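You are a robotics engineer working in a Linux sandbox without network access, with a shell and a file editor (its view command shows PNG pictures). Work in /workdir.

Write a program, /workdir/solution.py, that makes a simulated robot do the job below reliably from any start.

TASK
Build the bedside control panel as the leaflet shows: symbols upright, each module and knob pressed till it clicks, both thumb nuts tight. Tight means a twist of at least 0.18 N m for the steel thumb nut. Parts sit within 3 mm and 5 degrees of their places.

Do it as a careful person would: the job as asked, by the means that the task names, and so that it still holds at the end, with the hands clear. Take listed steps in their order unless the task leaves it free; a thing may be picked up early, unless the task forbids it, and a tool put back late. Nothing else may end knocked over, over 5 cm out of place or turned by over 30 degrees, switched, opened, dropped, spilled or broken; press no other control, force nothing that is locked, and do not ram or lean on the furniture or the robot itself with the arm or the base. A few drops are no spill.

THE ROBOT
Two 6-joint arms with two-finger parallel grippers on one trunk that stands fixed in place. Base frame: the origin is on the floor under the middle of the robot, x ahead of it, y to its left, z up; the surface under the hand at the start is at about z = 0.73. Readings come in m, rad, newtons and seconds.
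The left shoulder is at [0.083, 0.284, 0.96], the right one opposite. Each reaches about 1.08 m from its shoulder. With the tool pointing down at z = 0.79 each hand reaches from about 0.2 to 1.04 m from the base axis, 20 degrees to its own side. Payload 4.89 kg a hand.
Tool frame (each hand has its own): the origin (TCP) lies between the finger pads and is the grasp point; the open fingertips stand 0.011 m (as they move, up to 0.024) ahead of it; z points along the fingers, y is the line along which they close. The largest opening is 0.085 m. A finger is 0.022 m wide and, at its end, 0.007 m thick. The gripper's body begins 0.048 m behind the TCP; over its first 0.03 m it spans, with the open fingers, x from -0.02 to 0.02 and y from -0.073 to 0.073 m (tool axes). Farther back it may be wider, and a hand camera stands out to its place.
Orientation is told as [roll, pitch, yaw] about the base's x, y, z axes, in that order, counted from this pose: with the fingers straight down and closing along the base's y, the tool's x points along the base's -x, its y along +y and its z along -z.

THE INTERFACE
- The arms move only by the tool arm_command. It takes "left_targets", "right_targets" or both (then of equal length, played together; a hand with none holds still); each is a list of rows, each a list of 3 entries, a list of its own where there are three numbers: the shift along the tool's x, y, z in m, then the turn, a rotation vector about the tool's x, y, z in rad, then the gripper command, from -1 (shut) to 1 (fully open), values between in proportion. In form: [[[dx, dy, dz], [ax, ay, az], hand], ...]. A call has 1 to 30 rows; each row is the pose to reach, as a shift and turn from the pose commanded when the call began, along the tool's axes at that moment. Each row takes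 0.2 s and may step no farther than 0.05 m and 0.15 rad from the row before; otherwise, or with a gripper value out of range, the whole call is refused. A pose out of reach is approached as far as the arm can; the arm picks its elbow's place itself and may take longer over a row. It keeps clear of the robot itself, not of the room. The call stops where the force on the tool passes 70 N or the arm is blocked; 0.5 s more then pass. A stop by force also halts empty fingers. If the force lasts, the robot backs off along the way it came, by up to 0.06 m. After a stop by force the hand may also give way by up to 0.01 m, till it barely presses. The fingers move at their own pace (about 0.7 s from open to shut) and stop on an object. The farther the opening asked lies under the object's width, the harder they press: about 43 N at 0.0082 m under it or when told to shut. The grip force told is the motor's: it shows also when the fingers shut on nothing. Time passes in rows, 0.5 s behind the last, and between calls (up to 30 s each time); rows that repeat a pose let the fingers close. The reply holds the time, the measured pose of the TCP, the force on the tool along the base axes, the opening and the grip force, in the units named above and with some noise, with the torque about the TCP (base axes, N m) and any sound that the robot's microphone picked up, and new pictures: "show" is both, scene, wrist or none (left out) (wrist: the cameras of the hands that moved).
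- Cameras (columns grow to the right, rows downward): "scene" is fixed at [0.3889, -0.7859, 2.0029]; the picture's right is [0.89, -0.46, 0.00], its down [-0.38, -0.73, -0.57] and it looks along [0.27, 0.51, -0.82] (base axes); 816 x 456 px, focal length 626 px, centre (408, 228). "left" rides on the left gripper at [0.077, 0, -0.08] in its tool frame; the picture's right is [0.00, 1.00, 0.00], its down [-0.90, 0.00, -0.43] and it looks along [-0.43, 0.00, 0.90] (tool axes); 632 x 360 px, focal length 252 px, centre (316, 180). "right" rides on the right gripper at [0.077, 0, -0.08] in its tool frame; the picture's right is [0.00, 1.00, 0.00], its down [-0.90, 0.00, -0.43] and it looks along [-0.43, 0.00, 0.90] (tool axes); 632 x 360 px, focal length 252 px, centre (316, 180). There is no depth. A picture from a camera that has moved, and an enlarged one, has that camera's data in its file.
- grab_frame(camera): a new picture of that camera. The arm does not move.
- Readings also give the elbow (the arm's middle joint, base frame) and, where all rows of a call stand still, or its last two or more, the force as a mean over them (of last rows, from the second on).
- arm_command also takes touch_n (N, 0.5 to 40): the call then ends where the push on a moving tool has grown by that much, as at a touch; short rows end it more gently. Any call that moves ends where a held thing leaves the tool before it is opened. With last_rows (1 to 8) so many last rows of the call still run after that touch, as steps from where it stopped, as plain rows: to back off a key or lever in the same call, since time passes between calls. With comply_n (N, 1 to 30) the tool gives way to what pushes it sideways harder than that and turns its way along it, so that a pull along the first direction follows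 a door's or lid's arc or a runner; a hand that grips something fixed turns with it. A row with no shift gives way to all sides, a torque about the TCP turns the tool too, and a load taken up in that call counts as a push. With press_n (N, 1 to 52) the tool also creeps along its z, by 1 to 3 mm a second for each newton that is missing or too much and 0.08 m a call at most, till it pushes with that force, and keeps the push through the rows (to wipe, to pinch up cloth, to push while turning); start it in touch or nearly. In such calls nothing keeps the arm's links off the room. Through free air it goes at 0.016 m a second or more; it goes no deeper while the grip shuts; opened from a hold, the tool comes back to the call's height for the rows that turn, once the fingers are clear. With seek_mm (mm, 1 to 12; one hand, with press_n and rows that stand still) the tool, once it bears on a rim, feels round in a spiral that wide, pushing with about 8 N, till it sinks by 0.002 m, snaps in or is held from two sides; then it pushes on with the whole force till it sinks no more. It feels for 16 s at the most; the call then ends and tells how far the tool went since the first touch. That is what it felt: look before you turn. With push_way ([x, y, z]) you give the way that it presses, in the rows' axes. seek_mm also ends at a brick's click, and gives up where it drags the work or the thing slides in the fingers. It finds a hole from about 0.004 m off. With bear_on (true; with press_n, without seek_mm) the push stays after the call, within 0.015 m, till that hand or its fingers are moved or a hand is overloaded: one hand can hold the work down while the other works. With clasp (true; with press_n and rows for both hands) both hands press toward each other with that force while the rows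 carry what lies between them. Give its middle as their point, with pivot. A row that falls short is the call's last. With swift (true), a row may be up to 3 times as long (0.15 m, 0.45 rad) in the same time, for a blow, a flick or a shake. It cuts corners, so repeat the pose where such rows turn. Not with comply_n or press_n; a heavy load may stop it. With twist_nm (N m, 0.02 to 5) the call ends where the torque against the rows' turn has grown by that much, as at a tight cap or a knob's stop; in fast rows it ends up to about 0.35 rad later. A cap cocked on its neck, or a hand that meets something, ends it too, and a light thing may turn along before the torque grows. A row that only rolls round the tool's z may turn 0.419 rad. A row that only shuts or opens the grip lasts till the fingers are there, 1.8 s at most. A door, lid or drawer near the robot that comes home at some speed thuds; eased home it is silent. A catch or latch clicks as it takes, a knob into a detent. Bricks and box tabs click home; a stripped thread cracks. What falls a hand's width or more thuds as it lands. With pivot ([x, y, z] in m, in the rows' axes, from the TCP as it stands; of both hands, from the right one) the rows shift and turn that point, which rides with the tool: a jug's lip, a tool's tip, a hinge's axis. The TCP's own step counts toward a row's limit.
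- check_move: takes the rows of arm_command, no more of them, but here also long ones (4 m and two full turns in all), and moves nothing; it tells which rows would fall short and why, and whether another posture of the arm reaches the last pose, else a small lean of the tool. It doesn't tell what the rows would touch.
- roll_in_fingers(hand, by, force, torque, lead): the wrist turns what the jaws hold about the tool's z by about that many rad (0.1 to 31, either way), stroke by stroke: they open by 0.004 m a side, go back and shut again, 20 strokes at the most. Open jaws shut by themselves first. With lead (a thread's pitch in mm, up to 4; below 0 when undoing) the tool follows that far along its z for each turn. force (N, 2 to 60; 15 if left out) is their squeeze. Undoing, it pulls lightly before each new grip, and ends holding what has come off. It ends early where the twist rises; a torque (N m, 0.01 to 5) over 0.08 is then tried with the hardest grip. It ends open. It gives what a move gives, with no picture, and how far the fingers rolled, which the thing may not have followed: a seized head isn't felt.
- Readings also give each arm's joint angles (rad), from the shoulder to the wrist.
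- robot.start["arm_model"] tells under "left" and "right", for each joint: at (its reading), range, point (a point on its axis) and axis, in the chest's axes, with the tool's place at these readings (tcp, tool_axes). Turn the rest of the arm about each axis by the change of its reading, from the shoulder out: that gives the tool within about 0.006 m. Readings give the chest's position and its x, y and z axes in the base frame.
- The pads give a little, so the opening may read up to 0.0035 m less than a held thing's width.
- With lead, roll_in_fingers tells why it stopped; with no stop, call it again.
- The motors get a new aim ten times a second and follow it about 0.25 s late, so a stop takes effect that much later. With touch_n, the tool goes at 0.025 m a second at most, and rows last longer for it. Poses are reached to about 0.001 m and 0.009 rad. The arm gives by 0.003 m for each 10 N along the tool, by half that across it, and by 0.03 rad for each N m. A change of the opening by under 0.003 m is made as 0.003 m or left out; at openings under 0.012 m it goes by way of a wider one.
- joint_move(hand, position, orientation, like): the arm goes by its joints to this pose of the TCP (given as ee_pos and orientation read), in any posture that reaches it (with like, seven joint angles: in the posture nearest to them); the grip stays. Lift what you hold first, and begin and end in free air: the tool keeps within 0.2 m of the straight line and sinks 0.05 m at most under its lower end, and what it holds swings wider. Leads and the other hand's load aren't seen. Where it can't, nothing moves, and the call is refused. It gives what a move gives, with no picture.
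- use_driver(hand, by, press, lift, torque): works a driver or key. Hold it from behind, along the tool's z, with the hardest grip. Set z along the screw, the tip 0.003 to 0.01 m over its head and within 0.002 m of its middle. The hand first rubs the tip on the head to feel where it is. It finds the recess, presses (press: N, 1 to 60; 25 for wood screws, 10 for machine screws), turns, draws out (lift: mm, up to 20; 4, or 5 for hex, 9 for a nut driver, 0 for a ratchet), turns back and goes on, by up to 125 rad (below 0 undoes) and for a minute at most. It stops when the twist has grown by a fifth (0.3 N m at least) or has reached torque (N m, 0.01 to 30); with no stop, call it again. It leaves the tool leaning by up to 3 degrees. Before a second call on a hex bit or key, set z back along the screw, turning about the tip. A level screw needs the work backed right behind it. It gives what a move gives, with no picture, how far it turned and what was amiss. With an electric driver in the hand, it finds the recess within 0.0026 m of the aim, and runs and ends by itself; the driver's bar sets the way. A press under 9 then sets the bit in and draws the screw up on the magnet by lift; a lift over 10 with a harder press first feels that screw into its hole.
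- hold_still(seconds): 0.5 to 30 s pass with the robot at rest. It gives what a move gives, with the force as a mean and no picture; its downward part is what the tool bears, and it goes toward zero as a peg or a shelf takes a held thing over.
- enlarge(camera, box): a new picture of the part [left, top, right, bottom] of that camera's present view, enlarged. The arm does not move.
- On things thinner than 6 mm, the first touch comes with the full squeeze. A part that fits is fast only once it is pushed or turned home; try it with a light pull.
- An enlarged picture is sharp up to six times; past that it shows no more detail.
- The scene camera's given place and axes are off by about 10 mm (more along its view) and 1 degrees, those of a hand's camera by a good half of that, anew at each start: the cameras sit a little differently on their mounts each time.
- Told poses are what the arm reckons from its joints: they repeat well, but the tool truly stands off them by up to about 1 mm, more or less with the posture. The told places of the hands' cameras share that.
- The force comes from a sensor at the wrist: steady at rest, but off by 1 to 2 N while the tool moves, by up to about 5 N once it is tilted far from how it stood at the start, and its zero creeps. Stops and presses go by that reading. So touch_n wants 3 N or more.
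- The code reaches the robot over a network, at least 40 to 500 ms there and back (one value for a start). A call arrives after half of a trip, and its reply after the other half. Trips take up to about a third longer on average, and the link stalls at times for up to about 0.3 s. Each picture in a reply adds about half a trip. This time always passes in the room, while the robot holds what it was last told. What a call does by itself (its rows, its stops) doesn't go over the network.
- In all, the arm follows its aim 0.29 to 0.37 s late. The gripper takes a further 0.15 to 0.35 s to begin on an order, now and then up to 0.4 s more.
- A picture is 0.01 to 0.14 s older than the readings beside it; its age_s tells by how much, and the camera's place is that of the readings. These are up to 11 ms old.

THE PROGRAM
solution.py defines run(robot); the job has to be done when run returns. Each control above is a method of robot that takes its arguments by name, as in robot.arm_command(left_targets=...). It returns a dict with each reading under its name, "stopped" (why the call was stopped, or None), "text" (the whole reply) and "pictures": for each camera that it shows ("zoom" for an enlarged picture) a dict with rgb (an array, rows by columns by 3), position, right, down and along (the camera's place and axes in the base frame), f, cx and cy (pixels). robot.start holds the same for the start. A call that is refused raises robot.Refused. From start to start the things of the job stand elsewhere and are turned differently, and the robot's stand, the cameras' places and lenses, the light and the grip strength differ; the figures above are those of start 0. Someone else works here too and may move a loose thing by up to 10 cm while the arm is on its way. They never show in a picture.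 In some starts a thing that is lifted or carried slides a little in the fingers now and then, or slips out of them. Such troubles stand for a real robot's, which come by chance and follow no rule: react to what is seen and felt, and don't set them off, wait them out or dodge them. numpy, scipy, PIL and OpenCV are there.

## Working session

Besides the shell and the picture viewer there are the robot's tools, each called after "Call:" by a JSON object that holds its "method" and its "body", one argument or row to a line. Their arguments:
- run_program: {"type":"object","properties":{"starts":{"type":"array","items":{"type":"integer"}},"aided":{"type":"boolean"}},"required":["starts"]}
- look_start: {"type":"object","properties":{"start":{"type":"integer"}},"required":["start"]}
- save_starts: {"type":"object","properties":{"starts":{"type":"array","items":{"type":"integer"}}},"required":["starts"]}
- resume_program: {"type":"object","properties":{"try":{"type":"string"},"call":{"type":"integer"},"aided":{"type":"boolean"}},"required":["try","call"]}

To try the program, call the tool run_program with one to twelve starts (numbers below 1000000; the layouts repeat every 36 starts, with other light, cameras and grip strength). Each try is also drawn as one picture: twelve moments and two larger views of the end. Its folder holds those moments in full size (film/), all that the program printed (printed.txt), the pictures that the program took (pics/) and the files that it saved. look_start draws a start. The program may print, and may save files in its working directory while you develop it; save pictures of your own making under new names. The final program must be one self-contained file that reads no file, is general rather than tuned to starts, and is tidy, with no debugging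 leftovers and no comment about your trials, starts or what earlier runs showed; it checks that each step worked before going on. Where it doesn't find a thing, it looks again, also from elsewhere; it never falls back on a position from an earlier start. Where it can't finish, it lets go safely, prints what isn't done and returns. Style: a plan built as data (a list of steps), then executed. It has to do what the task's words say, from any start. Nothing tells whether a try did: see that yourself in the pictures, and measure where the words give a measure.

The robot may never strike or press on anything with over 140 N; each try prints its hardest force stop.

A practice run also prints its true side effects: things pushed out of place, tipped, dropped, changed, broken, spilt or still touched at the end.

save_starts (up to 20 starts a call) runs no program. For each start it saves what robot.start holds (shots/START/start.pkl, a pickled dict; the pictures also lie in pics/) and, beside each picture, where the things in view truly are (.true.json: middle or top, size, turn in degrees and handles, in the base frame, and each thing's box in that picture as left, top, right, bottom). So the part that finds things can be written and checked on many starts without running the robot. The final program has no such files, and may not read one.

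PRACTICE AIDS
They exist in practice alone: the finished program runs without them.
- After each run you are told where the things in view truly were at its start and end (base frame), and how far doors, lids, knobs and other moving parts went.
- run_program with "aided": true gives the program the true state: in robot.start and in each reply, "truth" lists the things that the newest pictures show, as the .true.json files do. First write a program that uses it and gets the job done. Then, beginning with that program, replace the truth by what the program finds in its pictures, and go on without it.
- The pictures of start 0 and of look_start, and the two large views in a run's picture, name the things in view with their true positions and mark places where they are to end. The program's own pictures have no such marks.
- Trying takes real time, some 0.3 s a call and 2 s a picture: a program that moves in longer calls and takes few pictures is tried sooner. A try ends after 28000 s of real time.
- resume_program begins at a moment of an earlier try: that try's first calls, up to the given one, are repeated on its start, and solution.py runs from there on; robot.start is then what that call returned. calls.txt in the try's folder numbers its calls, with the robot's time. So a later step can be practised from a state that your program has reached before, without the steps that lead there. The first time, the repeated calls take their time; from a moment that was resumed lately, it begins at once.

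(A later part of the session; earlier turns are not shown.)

```bash
cd /workdir; sed -n 860,1290p src/main.py
```

```text
        heights = [*np.linspace(drop, slow, min(18, int((drop - slow) / 0.005) + 1)), *np.linspace(slow, 0, 8)[1:], 0]
        self.command([self.row(shifted(T, Z * h)) for h in heights], touch_n=touch)
        return self.T[2, 3] - T[2, 3]

    def press(self, force, seek=None):
        """Pushes straight down; tells whether something clicked."""
        options = {'seek_mm': seek} if seek else {}
        self.command([(np.zeros(3), np.zeros(3))] * (3 if seek else 10), press_n=force,
                     push_way=(-self.T[2, :3]).tolist(), **options)
        return self.clicked

    def set_opening(self, opening):
        self.opening = opening
        self.command([(np.zeros(3), np.zeros(3))])

    def let_go(self):
        part, self.load = self.load, None
        part.T = self.T @ self.load_pose
        self.set_opening(self.load_width + 8 * MM)
        return part

    def look(self, at=None, zoom=1):
        """A new picture, if asked enlarged around a point."""
        if zoom == 1:
            picture = self.robot.grab_frame(camera=self.side)['pictures'][self.side]
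        else:
            whole = self.robot.start['pictures'][self.side]
            size = np.array(whole['rgb'].shape[1::-1])
            ray = carry(inverse(self.T), at) - CAMERA_AT
            pixel = size / 2 + whole['f'] * np.array([ray[1], ray @ np.cross(CAMERA_LOOKS, Y)]) / (ray @ CAMERA_LOOKS)
            corner = np.clip(pixel - size / zoom / 2, 0, size - size / zoom)
            picture = self.robot.enlarge(camera=self.side, box=[*corner.tolist(), *(corner + size / zoom).tolist()])['pictures']['zoom']
        return View(picture, self.mount, [(self.T, finger_boxes(max(self.width, 0)) + [[0], [1.5 * MM]])])

    def load_screen(self):
        return [(self.T @ self.load_pose, self.load.shape.boxes + [[0], [1.5 * MM]])] if self.load else []


# ---------------------------------------------------------------- the room

class Room:
    """What is known to stand on the table."""

    def __init__(self):
        self.floor = TABLE_HEIGHT
        self.table = self.leaflet = self.base = None
        self.panel = BASE
        self.loose, self.fitted = [], []

    def seat(self, step, yaw=0):
        return self.base @ pose(turn(yaw * DEG * Z), step.seat)

    def fit(self, step):
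        self.fitted.append(step)
        if step.kind.sort.module:
            self.panel = self.panel.joined(step.kind.sort.shape, step.seat)

    def things(self, without=()):
        """Shapes and poses of all that stands here, but for the parts and shapes in `without`."""
        found = [(LEAFLET, self.leaflet), (self.panel, self.base)]
        found += [(step.kind.sort.shape, self.seat(step)) for step in self.fitted if not step.kind.sort.module]
        found += [(part.shape, part.T) for part in self.loose if part not in without]
        return [(shape, T) for shape, T in found if T is not None and shape not in without]

    def screens(self, around, without=()):
        return [(T, shape.boxes) for shape, T in self.things(without)
                if shape is not LEAFLET and gap(T, around)[0] < 0.25]

    def on_table(self, points, margin):
        return (abs(carry(inverse(self.table), points)[..., :2]) < np.array([0.4, 0.575]) - margin).all(-1)


class Relief:
    """The room as a height map, to tell where an arm has room."""
    GRID = Grid((-0.1, -0.9), (1.5, 0.9), 2 * MM)

    def __init__(self, room, without=()):
        self.heights = np.zeros(self.GRID.shape, np.float32)
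        boxes = [carry(T, corners) for shape, T in room.things(without) for corners in shape.corners()]
        if room.table is not None:
            boxes.append(carry(room.table, [0, 0.875, 0] + CORNERS * [0.9, 0.19, 2]))  # the wall at the table's left
        for corners in sorted(boxes, key=lambda c: c[:, 2].max()):
            cv2.fillConvexPoly(self.heights, self.GRID.outline(corners), float(corners[:, 2].max() - room.floor))
        self.tight = cv2.dilate(self.heights, cv2.getStructuringElement(cv2.MORPH_ELLIPSE, (5, 5))) + 0.5 * MM
        self.ample = cv2.dilate(self.tight, cv2.getStructuringElement(cv2.MORPH_ELLIPSE, (9, 9)))
        self.ample[self.ample > 2 * MM] += 4 * MM

    def cells(self, points):
        return tuple(np.clip(self.GRID.index(points), 0, np.array(self.GRID.shape) - 1).T)

    def strain(self, arm, T, points):
        """How awkward this tool pose is; infinite where it is out of reach or meets something."""
        posture = arm.posture(T)
        if posture is None:
            return math.inf
        points = np.vstack([carry(T, points), posture.bulk])
        cells, heights = self.cells(points), points[:, 2] - arm.floor
        other_hand = arm.rest[:3, 3] * [1, -1, 1]
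        beside = (np.linalg.norm(points[:, :2] - other_hand[:2], axis=1) < 0.13) & (points[:, 2] > other_hand[2] - 0.05)
        if (heights < self.tight[cells]).any() or beside.any():
            return math.inf
        return (1.5 * (heights < self.ample[cells]).any() + 30 * max(0, posture.stretch - 0.77)
                + 2 * max(0, abs(posture.roll) - 2.6))

    def strain_down(self, arm, T, points):
        """The same for a pose that is reached straight from above."""
        strain = self.strain(arm, T, points)
        return strain if strain < math.inf and arm.posture(arm.aloft(T, points)) else math.inf

    def clearance(self, points):
        return cv2.distanceTransform((self.heights < 2 * MM).astype(np.uint8), cv2.DIST_L2, 3)[self.cells(points)] * self.GRID.cell

    def route(self, arm, goal, points):
        """Close-set poses from the arm's pose to the goal, clear of everything; None if none is found."""
        def leg(start, end):
            for long_way in (False, True):
                poses = [arm.aloft(T, points) for T in glide(start, end, long_way)]
                if all(self.strain(arm, T, points) < math.inf for T in poses[2:]):
                    return poses
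            return None

        poses = leg(arm.T, goal)
        middle = (arm.T[:3, 3] + goal[:3, 3]) / 2
        for x, yaw in itertools.product((0.12, 0.25), (0, 90, -90, 150, -150)):
            if poses:
                break
            via = pose(turn(yaw * DEG * Z) @ DOWN, (max(middle[0] - x, 0.48), np.clip(middle[1], -0.35, 0.3), arm.floor + 0.15))
            first = leg(arm.T, via)
            second = first and leg(via, goal)
            poses = second and first + second
        return poses


# ---------------------------------------------------------------- grips

# `hold` is the tool's pose in the part's frame; `up` is the part's axis that is to point up afterwards.
Grip = namedtuple('Grip', 'cost arm hold width up')
SPARE_OPENING = 10 * MM


def tool_hold(tips, along, closing, width):
    return pose(np.column_stack([np.cross(closing, along), closing, along]), tips - fingertip(width) * along)


def upright_holds(sort):
    """The ways to hold an upright part for fitting it."""
    width = 2 * sort.half[1]
    return [(tool_hold(sort.tips * Z, -Z, turn(yaw * DEG * Z) @ Y, width), width)
            for yaw in range(0, 360, 20 if sort.round else 180)]


def carrying_holds(part):
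    """The ways to hold a small part so that it can be set down again, as it lies or tipped by a quarter turn."""
    half, up = part.sort.half, np.rint(part.T[2, :3])
    closings = [sign * axis for axis in np.eye(3) if not axis @ up for sign in (1, -1)]
    if part.sort.round and up[2] > 0:
        closings = [turn(yaw * DEG * Z) @ Y for yaw in range(0, 360, 30)]
    for closing, lean in itertools.product(closings, np.arange(-60, 61, 7.5)):
        along = turn(lean * DEG * closing) @ -up
        width = 2 * (half[1] if part.sort.round and not closing[2] else abs(closing) @ half)
        for new_up in (up, np.cross(closing, up), np.cross(up, closing)):
            if along @ new_up < -0.49 and not (part.sort.round and up[2] > 0 and new_up[2] < 0.5):
                finger = 11 * MM * np.cross(closing, along)
                depth = min((np.linalg.norm(half * u) - abs(finger @ u) - 3 * MM) / -(along @ u) for u in (up, new_up))
                if depth > -4 * MM:
                    yield tool_hold(min(depth, 6 * MM) * along, along, closing, width), width, new_up


def effort(arm, T):
    distance, angle = gap(arm.T, T)
    return 0.3 * distance + 0.15 * angle


def resting_poses(sort, up, at, floor):
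    """A part's poses at this spot with that axis up."""
    level = unit(np.cross(up, Z if abs(up[2]) < 0.5 else X))
    R = np.array([level, np.cross(up, level), up])
    return [sort.rested(pose(turn(yaw * DEG * Z) @ R, at), floor) for yaw in range(0, 360, 20)]


# ---------------------------------------------------------------- the work

Step = namedtuple('Step', 'action kind seat')


class Worker:
    ATTEMPTS = 12

    def __init__(self, robot):
        self.robot, self.room = robot, Room()
        self.arms = [Arm(robot, side) for side in HANDS]
        self.todo = []
        self.carried_to = None  # the present step, once its part has been taken toward its seat
        self.searches = 0

    # ---- moving

    def use(self, arm):
        """Clears the way for this arm by resting the other one."""
        other = next(a for a in self.arms if a is not arm)
        if gap(other.T, other.rest)[0] > 0.03:
            self.travel(other, other.rest, rest_other=False)

    def travel(self, arm, goal, opening=None, rest_other=True):
        """Goes to the goal, or to the travelling height above it."""
        if rest_other:
            self.use(arm)
        arm.lift()
        points = np.vstack([arm.points(), arm.points(opening)])
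        poses = Relief(self.room).route(arm, arm.aloft(goal, arm.points(opening)), points)
        if not poses:
            raise Trouble(f'no clear way for the {arm.side} arm')
        arm.opening = opening or arm.opening
        arm.follow(poses)

    def hover(self, arm, step, hold, opening=None):
        """Goes above the step's seat with this hold on its part, and measures the base; returns the part's seat."""
        for _ in range(3):
            points = hand_points(round((opening or arm.load_width) / MM))
            cost, yaw = self.best_seat(arm, step, self.seat_relief(), hold, points)
            if cost == math.inf:
                break
            self.travel(arm, self.room.seat(step, yaw) @ hold, opening)
            if self.measure_base(arm):
                return self.room.seat(step, yaw)
        raise Trouble(f'the seat of the {step.kind.name} is out of reach')

    # ---- looking

    def look_from(self, arm, T):
        """A view from T, drawn back toward the robot as far as the reach needs."""
        relief = Relief(self.room)
        for back in np.arange(0, 0.2, 0.02):
            if relief.strain(arm, shifted(T, -X * back), arm.points(MAX_OPENING)) < 1:
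                self.travel(arm, shifted(T, -X * back), MAX_OPENING)
                return [arm.look()]
        return []

    def look_around(self, arm, target, tilts, distance):
        """Views of a point at about these tilts from the vertical, from sides as different as can be reached."""
        relief, taken, views = Relief(self.room), [], []
        opening = None if arm.load else MAX_OPENING
        for wanted in tilts:
            options = []
            for yaw, tilt, away in itertools.product(range(0, 360, 20), range(0, 61, 12), (distance, distance + 0.07)):
                R = turn(yaw * DEG * Z) @ turn((CAMERA_TILT - tilt) * DEG * Y) @ DOWN
                T = arm.aloft(pose(R, target - R @ (away * CAMERA_LOOKS + CAMERA_AT)))
                novelty = min([gap(T, other)[1] for other in taken] + [1.6])
                cost = abs(tilt - wanted) / 20 + 10 * (away - distance) - 1.5 * novelty + effort(arm, T)
                options.append((cost + relief.strain(arm, T, arm.points(opening)), T))
            cost, T = min(options, key=lambda option: option[0])
            if cost < math.inf:
                self.travel(arm, T, opening)
                taken.append(T)
                views.append(arm.look())
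                views[-1].screens += arm.load_screen()
        return views

    def sweep(self, arm, rows):
        """Views of this arm's side of the table, row by row: (x, lean in degrees)."""
        columns = [0.37, 0.1] if arm.side == 'left' else [-0.4, -0.1]
        sway = math.sin(2 * self.searches)  # each search looks from elsewhere
        return [view for i, (x, lean) in enumerate(rows) for y in columns[::(-1) ** i]
                for view in self.look_from(arm, pose(turn(0.4 * sway * Z) @ turn(lean * DEG * Y) @ DOWN,
                                                     (x - 0.05 * sway, y, 1.0 - 0.05 * abs(sway))))]

    def sweep_table(self, arm):
        near = self.room.table[0, 3] - 0.4
        return self.sweep(arm, [(max(near + 0.17, 0.42), 0), (near + 0.34, -5), (near + 0.49, -14)])

    def locate(self, shape, views, yaws, cell, allowed=lambda points: True):
        """The best match of a big flat shape anywhere ahead of the robot."""
        grid = Grid((0.15, -0.75), (1.35, 0.7), cell)
        scan = Scan(shape, pose(at=Z * self.room.floor), yaws, views, grid)
        return scan.best(allowed(grid.points(self.room.floor)))[1]

    def find_base(self, views):
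        room = self.room
        tried = []
        for _ in range(3):
            T = self.locate(room.panel, views, range(0, 360, 3), 3 * MM, lambda points: room.on_table(points, 0.06) & apart(points, tried, 0.04))
            near = nearest_views(views, T, 3)
            supports = [np.mean([pin_down(room.panel, T @ flip, view)[1] for view in near] or 0) for flip in Part.FLIPS[:2]]
            if max(supports) > 0.62:
                room.base = T @ Part.FLIPS[np.argmax(supports)]
                return
            tried.append(T)
        raise Trouble('the base is not to be seen')

    def find_table(self, views):
        ahead = lambda points: (abs(points[..., :2] - [0.75, 0]) < [0.25, 0.16]).all(-1)
        self.room.table = self.locate(TABLE, views, range(-6, 7), 7 * MM, ahead)

    def find_leaflet(self, views):
        room = self.room
        behind = lambda points: (abs(carry(inverse(room.table), points)[..., :2] - [0.28, 0]) < [0.08, 0.25]).all(-1)
        T = self.locate(LEAFLET, views, np.arange(-15, 16, 1.5), 4 * MM, behind)
        T, _ = align(SHEET, T @ SHEET_ON_LEAFLET, views, extents((20, 0), (60, 0), (0, 4)), extents((0, 0.1), (0, 0.1), (1, 0)))
        room.leaflet = T @ inverse(SHEET_ON_LEAFLET)

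    def find_plate(self, views):
        room = self.room
        clear = lambda points: room.on_table(points, 0.04) & apart(points, [room.base], 0.14)
        T = self.locate(PLATE, views, range(0, 180, 2), 3 * MM, clear)
        T, support = align(PLATE, T, nearest_views(views, T), extents((6, 0), (6, 0), (0, 2)), extents((0, 0.02), (0, 0.02), (1, 0)))
        if support > 0.6:
            room.loose.append(Part(FACE_PLATE, T))

    def take_stock(self, views, around=None):
        """Drops the known parts that these views don't bear out, and adds those that are new."""
        room = self.room
        for part in list(room.loose):
            near = nearest_views(views, part.T)
            if near and (around is None or np.linalg.norm(part.T[:2, 3] - around[:2]) < 0.15 + part.sort.half[0]):
                part.T, support = align(part.shape, part.sort.rested(part.T, room.floor), near,
                                        extents((4, 0), (4, 0), (0, 0 if part.sort.round else 6)),
                                        extents((0, 0.02), (0, 0.02), (0.5, 0.02)), screens=room.screens(part.T, [part]))
                if support < SEEN:
                    room.loose.remove(part)
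        wanted = [step.kind for step in self.todo]
        if FACE_PLATE in wanted and not any(p.kind is FACE_PLATE for p in room.loose + [a.load for a in self.arms if a.load]):
            self.find_plate(views)
        middle, half = (room.table[:2, 3], [0.4, 0.575]) if around is None else (around[:2], 0.17)
        grid = Grid(middle - half, middle + half, 1.8 * MM)
        points = grid.points(room.floor)
        allowed = room.on_table(points, 0.012) & (Relief(room).clearance(points).T > 9 * MM)
        for shape, T in room.things():
            if shape is PLATE:
                allowed &= (abs(carry(inverse(T), points)[..., :2]) > [0.14, 0.08]).any(-1)
        room.loose += find_parts(views, grid, allowed, room.floor, thorough=self.searches > 0)

    def survey(self):
        """Finds table, leaflet and base, calibrates both cameras on the base, and finds the parts."""
        room, (left, right) = self.room, self.arms
        room.table = room.leaflet = room.base = None
        left.mount[:] = right.mount[:] = 0
        views = {arm: self.sweep(arm, [(0.46, CAMERA_TILT)]) for arm in (left, right)}
        self.find_table(views[left] + views[right])
        for arm in (right, left):
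            views[arm] += self.sweep_table(arm)
        self.find_leaflet(views[left] + views[right])
        self.find_base(views[right])
        for arm in (left, right):
            close = self.look_around(arm, room.base[:3, 3] + FRAME_TOP * MM * Z, (24, 0, 48, 0, 48), 0.22)
            T, support = calibrate(room.panel, room.base, close, views[arm])
            if support < 0.75:
                raise Trouble(f'the {arm.side} camera could not be calibrated on the base')
            room.base, arm.floor = T, T[2, 3]
            views[arm] += close
        room.floor = (left.floor + right.floor) / 2
        views = views[left] + views[right]
        self.find_table(views)
        self.find_leaflet(views)
        self.take_stock(views)

    def search_table(self):
        self.searches += 1
        self.take_stock([view for arm in self.arms for view in self.sweep_table(arm)])

    def look_again(self, arm, point):
        point = np.array([*point[:2], self.room.floor])
        self.take_stock(self.look_around(arm, point, (12, 24, 12), 0.3), point)

    def find(self, kind):
        """The loose part that is to serve as this kind; all kinds still to fit share out the parts by their looks."""
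        wanted = [step.kind for step in self.todo if step.kind]
        for searched in (False, True):
            loose = self.room.loose
            misfits = np.array([[part.misfit.get(k, 1e3) for k in wanted] for part in loose]).reshape(-1, len(wanted))
            mine = [loose[i] for i, j in zip(*linear_sum_assignment(np.minimum(misfits, 20))) if wanted[j] is kind and misfits[i, j] < 20]
            if mine:
                return min(mine, key=lambda part: min(effort(arm, part.T) for arm in self.arms) - 2 * part.T[2, 2])
            if not searched:
                self.search_table()
        raise Trouble(f'the {kind.name} is not to be seen')

    def inspect(self, arm, part):
        """Measures and reads a part from just above; tells whether it lies as was thought."""
        before, kind = part.T, part.kind
        small = kind is not FACE_PLATE
        view = arm.look(part.T[:3, 3], 2 if small else 1)
        view.screens += self.room.screens(part.T, [part])
        spin = 0 if part.sort.round and abs(part.T[2, 2]) > 0.5 else 10 if small else 3
        part.T, part.support = align(part.shape, part.sort.rested(part.T, arm.floor), [view], extents((7, 0), (7, 0), (0, spin)),
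                                     extents((0, 0.02), (0, 0.02), (0.3, 0.02)))
        if small and part.support > 0.45:
            part.read([view], arm.floor)
        if part.support < SEEN:
            self.room.loose.remove(part)
            raise Trouble(f'the {kind.name} is no longer where it was', before)
        distance, angle = gap(before, part.T)
        return part.kind is kind and distance < 6 * MM and angle < 8 * DEG

    def measure_load(self, arm):
        """Measures how the load sits in the fingers. It may have swung, or slid down between the pads; the picture
        tells little of its distance, so a slide in any other direction has to fit clearly better to be believed."""
        part, T, view = arm.load, arm.T @ arm.load_pose, arm.look()
        axes, down = arm.T[:3, :3], unit(-arm.T[2, :3] * [1, 0, 1])
        axes = axes @ np.column_stack([np.cross(Y, down), Y, down])
        fits = []
        for across, along, swing, doubt in ((0, 4, 5, 0), (0, 10, 12, 0.05), (8, 12, 15, 0.3), (14, 14, 35, 0.35)):
            found, support = align(part.shape, T, [view], extents((across, 0), (1.2, swing), (along, 0)),
                                   extents((0.25, 1), (1, 0), (0, 1)), axes)
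            fits.append((support - doubt, found))
        support, found = max(fits, key=lambda fit: fit[0])
        if support < 0.4:
            raise Trouble(f'the {part.kind.name} is not to be made out in the fingers')
        arm.load_pose = inverse(arm.T) @ found

    def check_print(self, arm):
        """Makes sure that no other symbol, and no upside-down one, fits the held module's face clearly better."""
        part, T = arm.load, arm.T @ arm.load_pose
        view = arm.look(T[:3, 3], 2)
        own = print_match(part.kind, T, [view]) or 0
        for kind, flip in itertools.product(part.misfit, Part.FLIPS[:2]):
            if (print_match(kind, T @ flip, [view]) or 0) > max(own + 0.2, 0.5):
                raise Trouble(f'the part in the fingers is not an upright {part.kind.name}')

    def sits(self, arm, step):
        """Looks from above whether the step's part is on its seat, or no more than a push or a thread above it."""
        sort, seat = step.kind.sort, self.room.seat(step)
        view = arm.look(seat[:3, 3], 1 if sort is PLATES else 2)
        view.screens += [(self.room.base, self.room.panel.boxes - [[0], [MM]])]
        T, support = align(sort.shape, shifted(seat, Z * sort.rim / 3), [view], extents((2.5, 0), (2.5, 0), (sort.rim / MM / 2, 0)),
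                           extents((0, 0.5), (0, 0.5), (0, 0 if sort.round else 1)))
        if sort.module:
            return any((print_match(step.kind, at, [view]) or 0) > 0.35 for at in (T, seat))
        return support > (0.72 if sort is PLATES else 0.55)

    def already_on(self, step):
        """If the step's part was left on its seat by an earlier attempt, returns the arm that is now above it."""
```

```bash
cd /workdir; sed -n 1290,1739p src/main.py
```

```text
        """If the step's part was left on its seat by an earlier attempt, returns the arm that is now above it."""
        for grip in self.seat_grips(step)[:1] if self.carried_to else ():
            self.hover(grip.arm, step, grip.hold, grip.width + SPARE_OPENING)
            if self.sits(grip.arm, step):
                return grip.arm
        return None

    def measure_base(self, arm):
        """Measures the base from above a seat; tells whether it stands as was thought."""
        room, before = self.room, self.room.base
        view, screens = arm.look(), room.screens(room.base, [room.panel])
        if self.carried_to and not arm.load:
            screens.append((room.seat(self.carried_to), self.carried_to.kind.sort.shape.boxes))
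        view.screens += arm.load_screen() + screens
        T, support = align(room.panel, levelled(before, arm.floor), [view], extents((6, 0), (6, 0), (0, 3)),
                           extents((0, 0.02), (0, 0.02), (0.3, 0)))
        if support > 0.6:
            room.base = T
        else:
            self.find_base(self.look_around(arm, before[:3, 3], (12, 24), 0.33))
        return support > 0.6 and gap(before, T)[0] < 6 * MM

    # ---- choosing grips and spots

    def seat_relief(self):
        return Relief(self.room, [self.room.panel])

    def best_seat(self, arm, step, relief, hold, points):
        """The least awkward of the step's like seats for this hold, and its cost."""
        seats = [self.room.seat(step, yaw) for yaw in step.kind.turns]
        costs = [relief.strain_down(arm, T @ hold, points) + effort(arm, T @ hold) / 10 for T in seats]
        return min(costs), step.kind.turns[int(np.argmin(costs))]

    def seat_grips(self, step, relief=None):
        """The grips with which this step's seat is in reach, the easiest first."""
        relief = relief or self.seat_relief()
        grips = [Grip(self.best_seat(arm, step, relief, hold, hand_points(round((width + SPARE_OPENING) / MM)))[0], arm, hold, width, Z)
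                 for arm, (hold, width) in itertools.product(self.arms, upright_holds(step.kind.sort)[:2])]
        return sorted((grip for grip in grips if grip.cost < math.inf), key=lambda grip: grip.cost)

    def seats_within(self, limit, shift=np.zeros(3)):
        """Whether all the seats still to fill can be reached at less than this cost, were the base shifted."""
        room, base = self.room, self.room.base
        relief = Relief(room, [room.panel, *room.loose])
        room.base = shifted(base, shift)
        within = all(any(grip.cost < limit for grip in self.seat_grips(step, relief)) for step in self.todo if step.kind)
        room.base = base
        return within

    def base_grips(self):
        """The grips for sliding the base: on a rib between two empty pockets, or on a fitted part."""
        holds = []
        empty = [step for step in self.todo if step.kind and step.kind.sort.module]
        for a, b in zip(empty, empty[1:]):
            if a.seat[1] == b.seat[1]:
                width = b.seat[0] - a.seat[0] - 2 * a.kind.sort.shape.boxes[0, 1, 0] - 1.2 * MM
                holds += [(tool_hold((a.seat + b.seat) / 2 - 7.5 * MM * Z, turn(lean * DEG * X) @ -Z, side * X, width), width)
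                          for side, lean in itertools.product((1, -1), range(-30, 31, 15))]
        plates = [step for step in self.room.fitted if step.kind is FACE_PLATE]
        for step in plates or self.room.fitted:
            holds += [(pose(at=step.seat) @ hold, width) for hold, width in upright_holds(step.kind.sort)]
        relief, grips = self.seat_relief(), []
        for arm, (hold, width) in itertools.product(self.arms, holds):
            cost = relief.strain_down(arm, self.room.base @ hold, arm.points(width + SPARE_OPENING))
            grips.append(Grip(cost + 10 * np.linalg.norm(hold[:2, 3]) + 4 * (1 + hold[2, 2]), arm, hold, width, Z))
        return sorted((grip for grip in grips if grip.cost < math.inf), key=lambda grip: grip.cost)

    def grip_to_fit(self, part, step):
        """The best grip that takes the part straight to its seat, if there is one."""
        if part.T[2, 2] < 0.9:
            return None
        here, there = Relief(self.room, [part]), self.seat_relief()
        grips = []
        for arm, (hold, width) in itertools.product(self.arms, upright_holds(part.sort)):
            points = arm.points(width + SPARE_OPENING)
            cost = here.strain_down(arm, part.T @ hold, points) + effort(arm, part.T @ hold)
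            if cost < math.inf:
                grips.append(Grip(cost + self.best_seat(arm, step, there, hold, points)[0], arm, hold, width, Z))
        return min((g for g in grips if g.cost < math.inf), key=lambda g: g.cost, default=None)

    def grips_to_carry(self, part, without=()):
        relief, grips = Relief(self.room, [part, *without]), []
        holds = [(hold, width, Z) for hold, width in upright_holds(part.sort)] if part.kind is FACE_PLATE else list(carrying_holds(part))
        for arm, (hold, width, up) in itertools.product(self.arms, holds):
            T = part.T @ hold
            cost = relief.strain_down(arm, T, arm.points(width + SPARE_OPENING)) + effort(arm, T)
            leans = (1 + T[2, 2]) ** 2 + (1 + hold[:3, 2] @ up) ** 2
            cost += 6 * (1 - up[2]) + 4 * leans + 0.5 * (abs(hold[1, 1]) < 0.5 and not part.sort.round)
            if cost < math.inf:
                grips.append(Grip(cost, arm, hold, width, up))
        return sorted(grips, key=lambda g: g.cost)

    def free_spot(self, part, grip, takers, keep_clear):
        """A pose on open table in which the grip can leave the part for one of `takers` to pick up; or None."""
        room, arm = self.room, grip.arm
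        relief = Relief(room, [part])
        spots = Grid((0.3, -0.55), (1.0, 0.5), 0.025).points(room.floor).reshape(-1, 3)
        spots = spots[room.on_table(spots, 0.07) & keep_clear(spots)]
        room_around = relief.clearance(spots) - np.linalg.norm(part.sort.half[:2]) * (1.15 if part.kind is FACE_PLATE else 1)
        reach = {a: abs(np.linalg.norm(spots[:, :2] - a.root[:2], axis=1) - 0.62) for a in self.arms}
        awkward = np.min([reach[a] + 0.05 * (a is not arm) for a in takers], 0)
        costs = (30 * np.maximum(0, 0.08 - room_around) + 10 * np.maximum(0, awkward - 0.17) + 10 * np.maximum(0, reach[arm] - 0.2)
                 + np.linalg.norm(spots - room.base[:3, 3], axis=1) + 0.5 * np.linalg.norm(spots - arm.T[:3, 3], axis=1))
        costs[(room_around < 0.02) | (np.min([reach[a] for a in takers], 0) > 0.26)] = math.inf
        points, best = hand_points(round((grip.width + SPARE_OPENING) / MM)), (math.inf, None)
        for i in np.argsort(costs)[:60]:
            if costs[i] >= best[0] - 0.2:
                break
            for T in resting_poses(part.sort, grip.up, spots[i], arm.floor):
                tool = T @ grip.hold
                cost = costs[i] + relief.strain_down(arm, tool, points) + 0.15 * gap(tool, part.T @ grip.hold)[1]
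                if cost < best[0]:
                    best = cost, T
        return best[1]

    # ---- handling

    def pick(self, part, choose):
        """Picks the part up with the grip that `choose` gives once the part is seen to lie as thought.
        Returns that grip, or None when `choose` gives none."""
        for _ in range(4):
            kind, grip = part.kind, choose()
            if grip is None:
                return None
            arm = grip.arm
            self.travel(arm, part.T @ grip.hold, grip.width + SPARE_OPENING)
            as_thought = self.inspect(arm, part)
            if part.kind is not kind:
                return None
            if as_thought and Relief(self.room, [part]).strain(arm, part.T @ grip.hold, arm.points()) < math.inf:
                break
        else:
            raise Trouble(f'the {part.kind.name} keeps showing differently', part.T)
        short = arm.lower(part.T @ grip.hold, 6)
        if arm.stopped and short > 3 * MM:
            raise Trouble(f'the fingers met something at the {part.kind.name}', part.T)
        if arm.stopped:
            arm.go(shifted(arm.T, 2 * MM * Z))
        arm.set_opening(0)
        if abs(arm.width - grip.width) > 3 * MM:
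            arm.set_opening(grip.width + SPARE_OPENING)
            raise Trouble(f'the fingers missed the {part.kind.name}', part.T)
        self.room.loose.remove(part)
        arm.load, arm.load_pose, arm.load_width = part, inverse(grip.hold), grip.width
        arm.lift()
        return grip

    def set_down(self, arm, T):
        self.travel(arm, T @ inverse(arm.load_pose))
        try:
            self.measure_load(arm)
        except Trouble:
            pass  # the touch tells the height, and the part is looked at again before it is next gripped
        goal = T @ inverse(arm.load_pose)
        if arm.lower(shifted(goal, -4 * MM * Z), 4) > 14 * MM:
            raise Trouble(f'something is in the way under the {arm.load.kind.name}', T)
        part = arm.let_go()
        part.T = part.sort.rested(pose(T[:3, :3], part.T[:3, 3]), arm.floor)
        self.room.loose.append(part)
        arm.lift()

    def shift(self, part, takers, keep_clear=lambda points: True, depth=0):
        """Moves a part to open table, tipping it toward upright; or moves a neighbour that is in the way of that."""
        spots = []

        def choose():
            for grip in self.grips_to_carry(part)[:25]:
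                spots.append(self.free_spot(part, grip, takers, keep_clear))
                if spots[-1] is not None:
                    return grip
            return None

        kind, grip = part.kind, self.pick(part, choose)
        if grip:
            return self.set_down(grip.arm, spots[-1])
        if part.kind is not kind:
            return None
        neighbours = sorted((p for p in self.room.loose if p is not part), key=lambda p: gap(p.T, part.T)[0])[:6]
        for count in (1, 2, 3) if depth < 2 else ():
            for blockers in itertools.combinations(neighbours, count):
                if self.grips_to_carry(part, blockers):
                    away = lambda points: keep_clear(points) & apart(points, [part.T], 0.2)
                    return self.shift(blockers[0], self.arms, away, depth + 1)
        raise Trouble(f'no grip reaches the {part.kind.name}', part.T)

    def slide_base(self, shift):
        """Draws the base over the table by a level shift."""
        for _ in range(3):
            grips = self.base_grips()
            if not grips:
                raise Stuck('the base is out of reach')
            _, arm, hold, width, _ = grips[0]
            self.travel(arm, self.room.base @ hold, width + SPARE_OPENING)
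            if self.measure_base(arm):
                break
        goal = self.room.base @ hold
        if arm.lower(goal, 6) > 3 * MM:
            raise Trouble('the fingers met something at the base', goal)
        arm.set_opening(0)
        start = arm.T
        if abs(arm.width - width) < 3.5 * MM:
            arm.command([arm.row(shifted(start, shift * f)) for f in np.linspace(0.1, 1, 10)], touch_n=25)
        self.room.base = shifted(self.room.base, arm.T[:3, 3] - start[:3, 3])
        arm.set_opening(width + SPARE_OPENING)
        arm.lift()
        self.measure_base(arm)

    def fetch(self, step):
        """Brings the step's part, upright in a hand, to just above its seat; returns that arm and the tool's seated pose."""
        if not self.seat_grips(step):
            self.bring_near(step)
        for _ in range(8):
            part = self.find(step.kind)
            if part.kind is not step.kind and part.T[2, 2] > 0.9:
                part.kind = step.kind
            grip = self.pick(part, lambda: self.grip_to_fit(part, step) if part.kind is step.kind else None)
            if grip:
                break
            if part is self.find(step.kind) and not self.grip_to_fit(part, step):
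                self.shift(part, {grip.arm for grip in self.seat_grips(step)})
        else:
            raise Trouble(f'the {step.kind.name} could not be brought to hand')
        arm, self.carried_to = grip.arm, step
        seat = self.hover(arm, step, inverse(arm.load_pose))
        self.measure_load(arm)
        if part.sort.module:
            self.check_print(arm)
        goal = seat @ inverse(arm.load_pose)
        if arm.lower(shifted(goal, Z * (part.sort.rim + 4 * MM)), 6) > 3 * MM:
            raise Trouble(f'something lies on the seat of the {step.kind.name}', seat)
        return arm, goal

    def press_on_top(self, arm, step):
        """Presses a part home with the fingertips; tells whether it clicked or stands at its height."""
        sort, seat = step.kind.sort, self.room.seat(step)
        arm.opening = 4 * MM if sort.round else 16 * MM
        closing = seat[:3, :3].T @ arm.T[:3, 1]
        goal = seat @ tool_hold(sort.half[2] * Z, -Z, unit((closing if sort.round else np.rint(closing)) * [1, 1, 0]), arm.opening)
        arm.go(shifted(goal, Z * (sort.rim + 15 * MM)))
        home = False
        if arm.lower(shifted(goal, -3 * MM * Z), 5) < sort.rim + 1.5 * MM:
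            home = arm.press(30) or abs(arm.T[2, 3] - goal[2, 3]) < 1.2 * MM
        arm.opening = 2 * sort.half[1] + SPARE_OPENING
        arm.go(shifted(goal, Z * (sort.rim + 25 * MM)))
        return home

    def run_down(self, arm, step, turned):
        """Turns a nut on its stud, stroke by stroke, till it is tight. `turned` is how far it has gone already."""
        width, arm.load = 2 * NUTS.half[1], None
        grasp = (self.room.seat(step) @ tool_hold(2 * MM * Z, -Z, Y, width))[:3, 3]
        relief, points = self.seat_relief(), arm.points(width + 8 * MM)

        def free_roll(way):
            poses = (pose(arm.T[:3, :3] @ turn(way * 0.1 * k * Z), grasp + 4 * MM * Z) for k in range(1, 60))
            return 0.1 * len(list(itertools.takewhile(lambda T: relief.strain(arm, T, points) < math.inf, poses))) - 0.1

        def roll(angle, pace, sink=0.0, **options):
            count = math.ceil(abs(angle) / pace)
            down = -sink * arm.T[2, :3]
            arm.command([(down * k / count, angle * k / count * Z) for k in range(1, count + 1)], **options)

        limit = turned + 70
        while turned < limit:
            if arm.opening or free_roll(1) < 0.9:
                arm.set_opening(width + 8 * MM)
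                if free_roll(-1) > 0.1:
                    arm.go(shifted(arm.T, 8 * MM * Z))
                    roll(-free_roll(-1), 0.4)
                arm.lower(pose(turn(lean_and_yaw(arm.T[:3, :3])[1] * Z) @ DOWN, grasp), 8)
                arm.set_opening(0)
                if abs(arm.width - width) > 3 * MM:
                    raise Trouble('the thumb nut is not between the fingers', arm.T)
            pace = 0.4 if turned + free_roll(1) < 31 else 0.14
            angle = min(max(free_roll(1), 0.1), 29 * pace)
            yaw, slack_twist = lean_and_yaw(arm.T[:3, :3])[1], arm.twist if arm.twist < 0.2 else 0
            roll(angle, pace, MM * angle / (2 * math.pi), twist_nm=0.15, **({'press_n': 4} if turned < 7 else {}))
            turned += max((yaw - lean_and_yaw(arm.T[:3, :3])[1] + 0.3) % (2 * math.pi) - 0.3, 1)
            if arm.stopped and self.tighten(arm, free_roll(1), slack_twist):
                return
        raise Stuck('the thumb nut turns without getting tight')

    def tighten(self, arm, room_to_turn, slack_twist):
        """Turns on in small steps; tells whether the twist has twice come well over what a tight nut needs."""
        twists = [0, 0]
        for _ in range(min(12, int(room_to_turn / 0.06))):
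            arm.command([(np.zeros(3), 0.06 * Z)])
            twists.append(arm.twist - slack_twist)
            if min(twists[-2:]) > 2.2 * TIGHT:
                break
        return sorted(twists)[-2] > 1.4 * TIGHT

    def confirm(self, arm, step):
        arm.lift()
        if not self.sits(arm, step):
            raise Trouble(f'the {step.kind.name} does not show on its seat', self.room.seat(step))

    # ---- the steps

    def look_over(self, _):
        try:
            self.survey()
        finally:
            self.searches += 1

    def bring_near(self, _):
        """Slides the base toward the robot, clearing its way first, where some of its seats are out of reach."""
        room = self.room
        outline = carry(room.base, BASE.corners()[0])

        def room_beside(shift, points):
            way = cv2.convexHull(np.vstack([outline, outline + shift])[:, :2].astype(np.float32))
            return np.array([-cv2.pointPolygonTest(way, (float(x), float(y)), True) for x, y, _ in points])

        def in_the_way(shift):
            return [part for part in room.loose if room_beside(shift, carry(part.T, part.sort.skin)).min() < 15 * MM]

        if self.seats_within(1.2):
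            return
        shifts = [np.array([-x, y, 0]) for x in np.arange(0.02, 0.32, 0.02) for y in (0, -0.04, 0.04, -0.08, 0.08)]
        shifts.sort(key=lambda shift: np.linalg.norm(shift) + 0.03 * len(in_the_way(shift)))
        shift = next((s for s in shifts if room.on_table(outline + s, 0.02).all() and self.seats_within(0.5, s)), None)
        if shift is None:
            raise Stuck('there is no place for the base where all its seats are in reach')
        for _ in range(12):
            for part in in_the_way(shift)[:1]:
                self.shift(part, self.arms, lambda points: room_beside(shift, points) > 0.06 + part.sort.half[0])
        if not in_the_way(shift):
            self.slide_base(shift)
        if not self.seats_within(1.2):
            raise Trouble('the base is still too far off')

    def snap_in(self, step):
        """Sets a module or knob on its seat and presses it till it clicks."""
        arm, clicked, rim = self.already_on(step), False, step.kind.sort.rim
        if not arm:
            arm, goal = self.fetch(step)
            caught = arm.lower(shifted(goal, -2 * MM * Z), 4) > rim
            clicked = arm.clicked or arm.press(26, seek=3 if caught else None)
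            if not clicked and arm.T[2, 3] - goal[2, 3] > rim - 3 * MM:
                raise Trouble(f'the {step.kind.name} did not go in')
            arm.let_go()
            self.confirm(arm, step)
        if not clicked and not self.press_on_top(arm, step):
            raise Trouble(f'the {step.kind.name} did not click')

    def lay_on(self, step):
        """Lays the face plate over the modules and studs."""
        if self.already_on(step):
            return
        arm, goal = self.fetch(step)
        on_studs = arm.lower(shifted(goal, -3 * MM * Z), 5) > 7 * MM
        arm.press(12, seek=3 if on_studs else None)
        if arm.T[2, 3] - goal[2, 3] > 4 * MM:
            raise Trouble('the face plate did not go down')
        arm.let_go()
        self.confirm(arm, step)

    def screw_on(self, step):
        """Sets a thumb nut on its stud, runs it down and tightens it."""
        arm = self.already_on(step)
        if not arm:
            arm, goal = self.fetch(step)
            if arm.lower(goal, 4) > NUTS.rim - 1.5 * MM:
                arm.press(6, seek=3)
            if arm.T[2, 3] - goal[2, 3] > NUTS.rim - 1.5 * MM:
                raise Trouble('the thumb nut did not find its stud')
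        self.run_down(arm, step, 0 if arm.load else 31)
        arm.set_opening(2 * NUTS.half[1] + 8 * MM)
        self.confirm(arm, step)

    # ---- running the plan

    def recover(self, trouble):
        """Gets the hands up and empty, and looks again where things may have moved."""
        for arm in self.arms:
            if not arm.load and not arm.opening:
                arm.set_opening(min(arm.width + SPARE_OPENING, MAX_OPENING))
            arm.lift()
        if trouble.near is not None and self.room.base is not None:
            looker = min(self.arms, key=lambda arm: (not arm.load, np.linalg.norm(arm.T[:3, 3] - trouble.near)))
            self.look_again(looker, trouble.near)
        for arm in (arm for arm in self.arms if arm.load):
            hold = inverse(arm.load_pose)
            ups = sorted([*np.eye(3), *-np.eye(3)], key=lambda up: hold[:3, 2] @ up - 0.25 * up[2])
            arm.load.T = arm.T @ arm.load_pose
            spot = self.free_spot(arm.load, Grip(0, arm, hold, arm.load_width, ups[0]), [arm], lambda points: True)
            if spot is None:
                raise Stuck(f'there is no room to put the {arm.load.kind.name} down')
            self.set_down(arm, spot)

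    def do(self, step):
        trouble = None
        for _ in range(self.ATTEMPTS):
            try:
                if trouble:
                    self.recover(trouble)
                return step.action(self, step)
            except Trouble as new:
                print(f'Trying again: {new}.')
                trouble = new
        raise Stuck(str(trouble))

    def withdraw(self):
        """Lets go of whatever is still held and takes both hands clear."""
        for _ in range(3):
            try:
                self.recover(Trouble('the work ends'))
                for arm in sorted(self.arms, key=lambda arm: -gap(arm.T, arm.rest)[0]):
                    self.travel(arm, arm.rest, MAX_OPENING, rest_other=False)
                return
            except (Trouble, Stuck) as trouble:
                print(f'While withdrawing: {trouble}.')

    def carry_out(self, plan):
        self.todo = list(plan)
        try:
            while self.todo:
                step = self.todo[0]
                self.do(step)
                if step.kind:
                    self.room.fit(step)
                self.todo, self.carried_to = self.todo[1:], None
        except Stuck as reason:
            print(f'Stopped: {reason}.')
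        self.withdraw()
        left = [step.kind.name if step.kind else step.action.__name__.replace('_', ' ') for step in self.todo]
        print(f'Not done: {", ".join(left)}.' if left else 'The panel is built.')


def seated(action, kind, x, y, z):
    return Step(action, kind, np.array([x, y, z]) * MM)


# The leaflet's steps, in its order. Seats are in mm on the base, whose +y is up for the symbols.
PLAN = [
    Step(Worker.look_over, None, None),
    Step(Worker.bring_near, None, None),
    *[seated(Worker.snap_in, kind, *seat, FRAME_TOP)
      for kind, seat in zip((THERMOSTAT, SOCKET, CHARGER, FAN), WIDE_SEATS)],
    *[seated(Worker.snap_in, kind, *seat, FRAME_TOP)
      for kind, seat in zip((READING, CEILING, MASTER, NIGHT, PRIVACY, MAID, CEILING, READING), SWITCH_SEATS)],
    seated(Worker.lay_on, FACE_PLATE, 0, 0, FRAME_TOP),
    *[seated(Worker.screw_on, THUMB_NUT, x, 0, 41) for x in STUDS],
    seated(Worker.snap_in, GOLD_KNOB, *WIDE_SEATS[0], 49),
    seated(Worker.snap_in, BLACK_KNOB, *WIDE_SEATS[3], 49),
]


def run(robot):
    Worker(robot).carry_out(PLAN)
```

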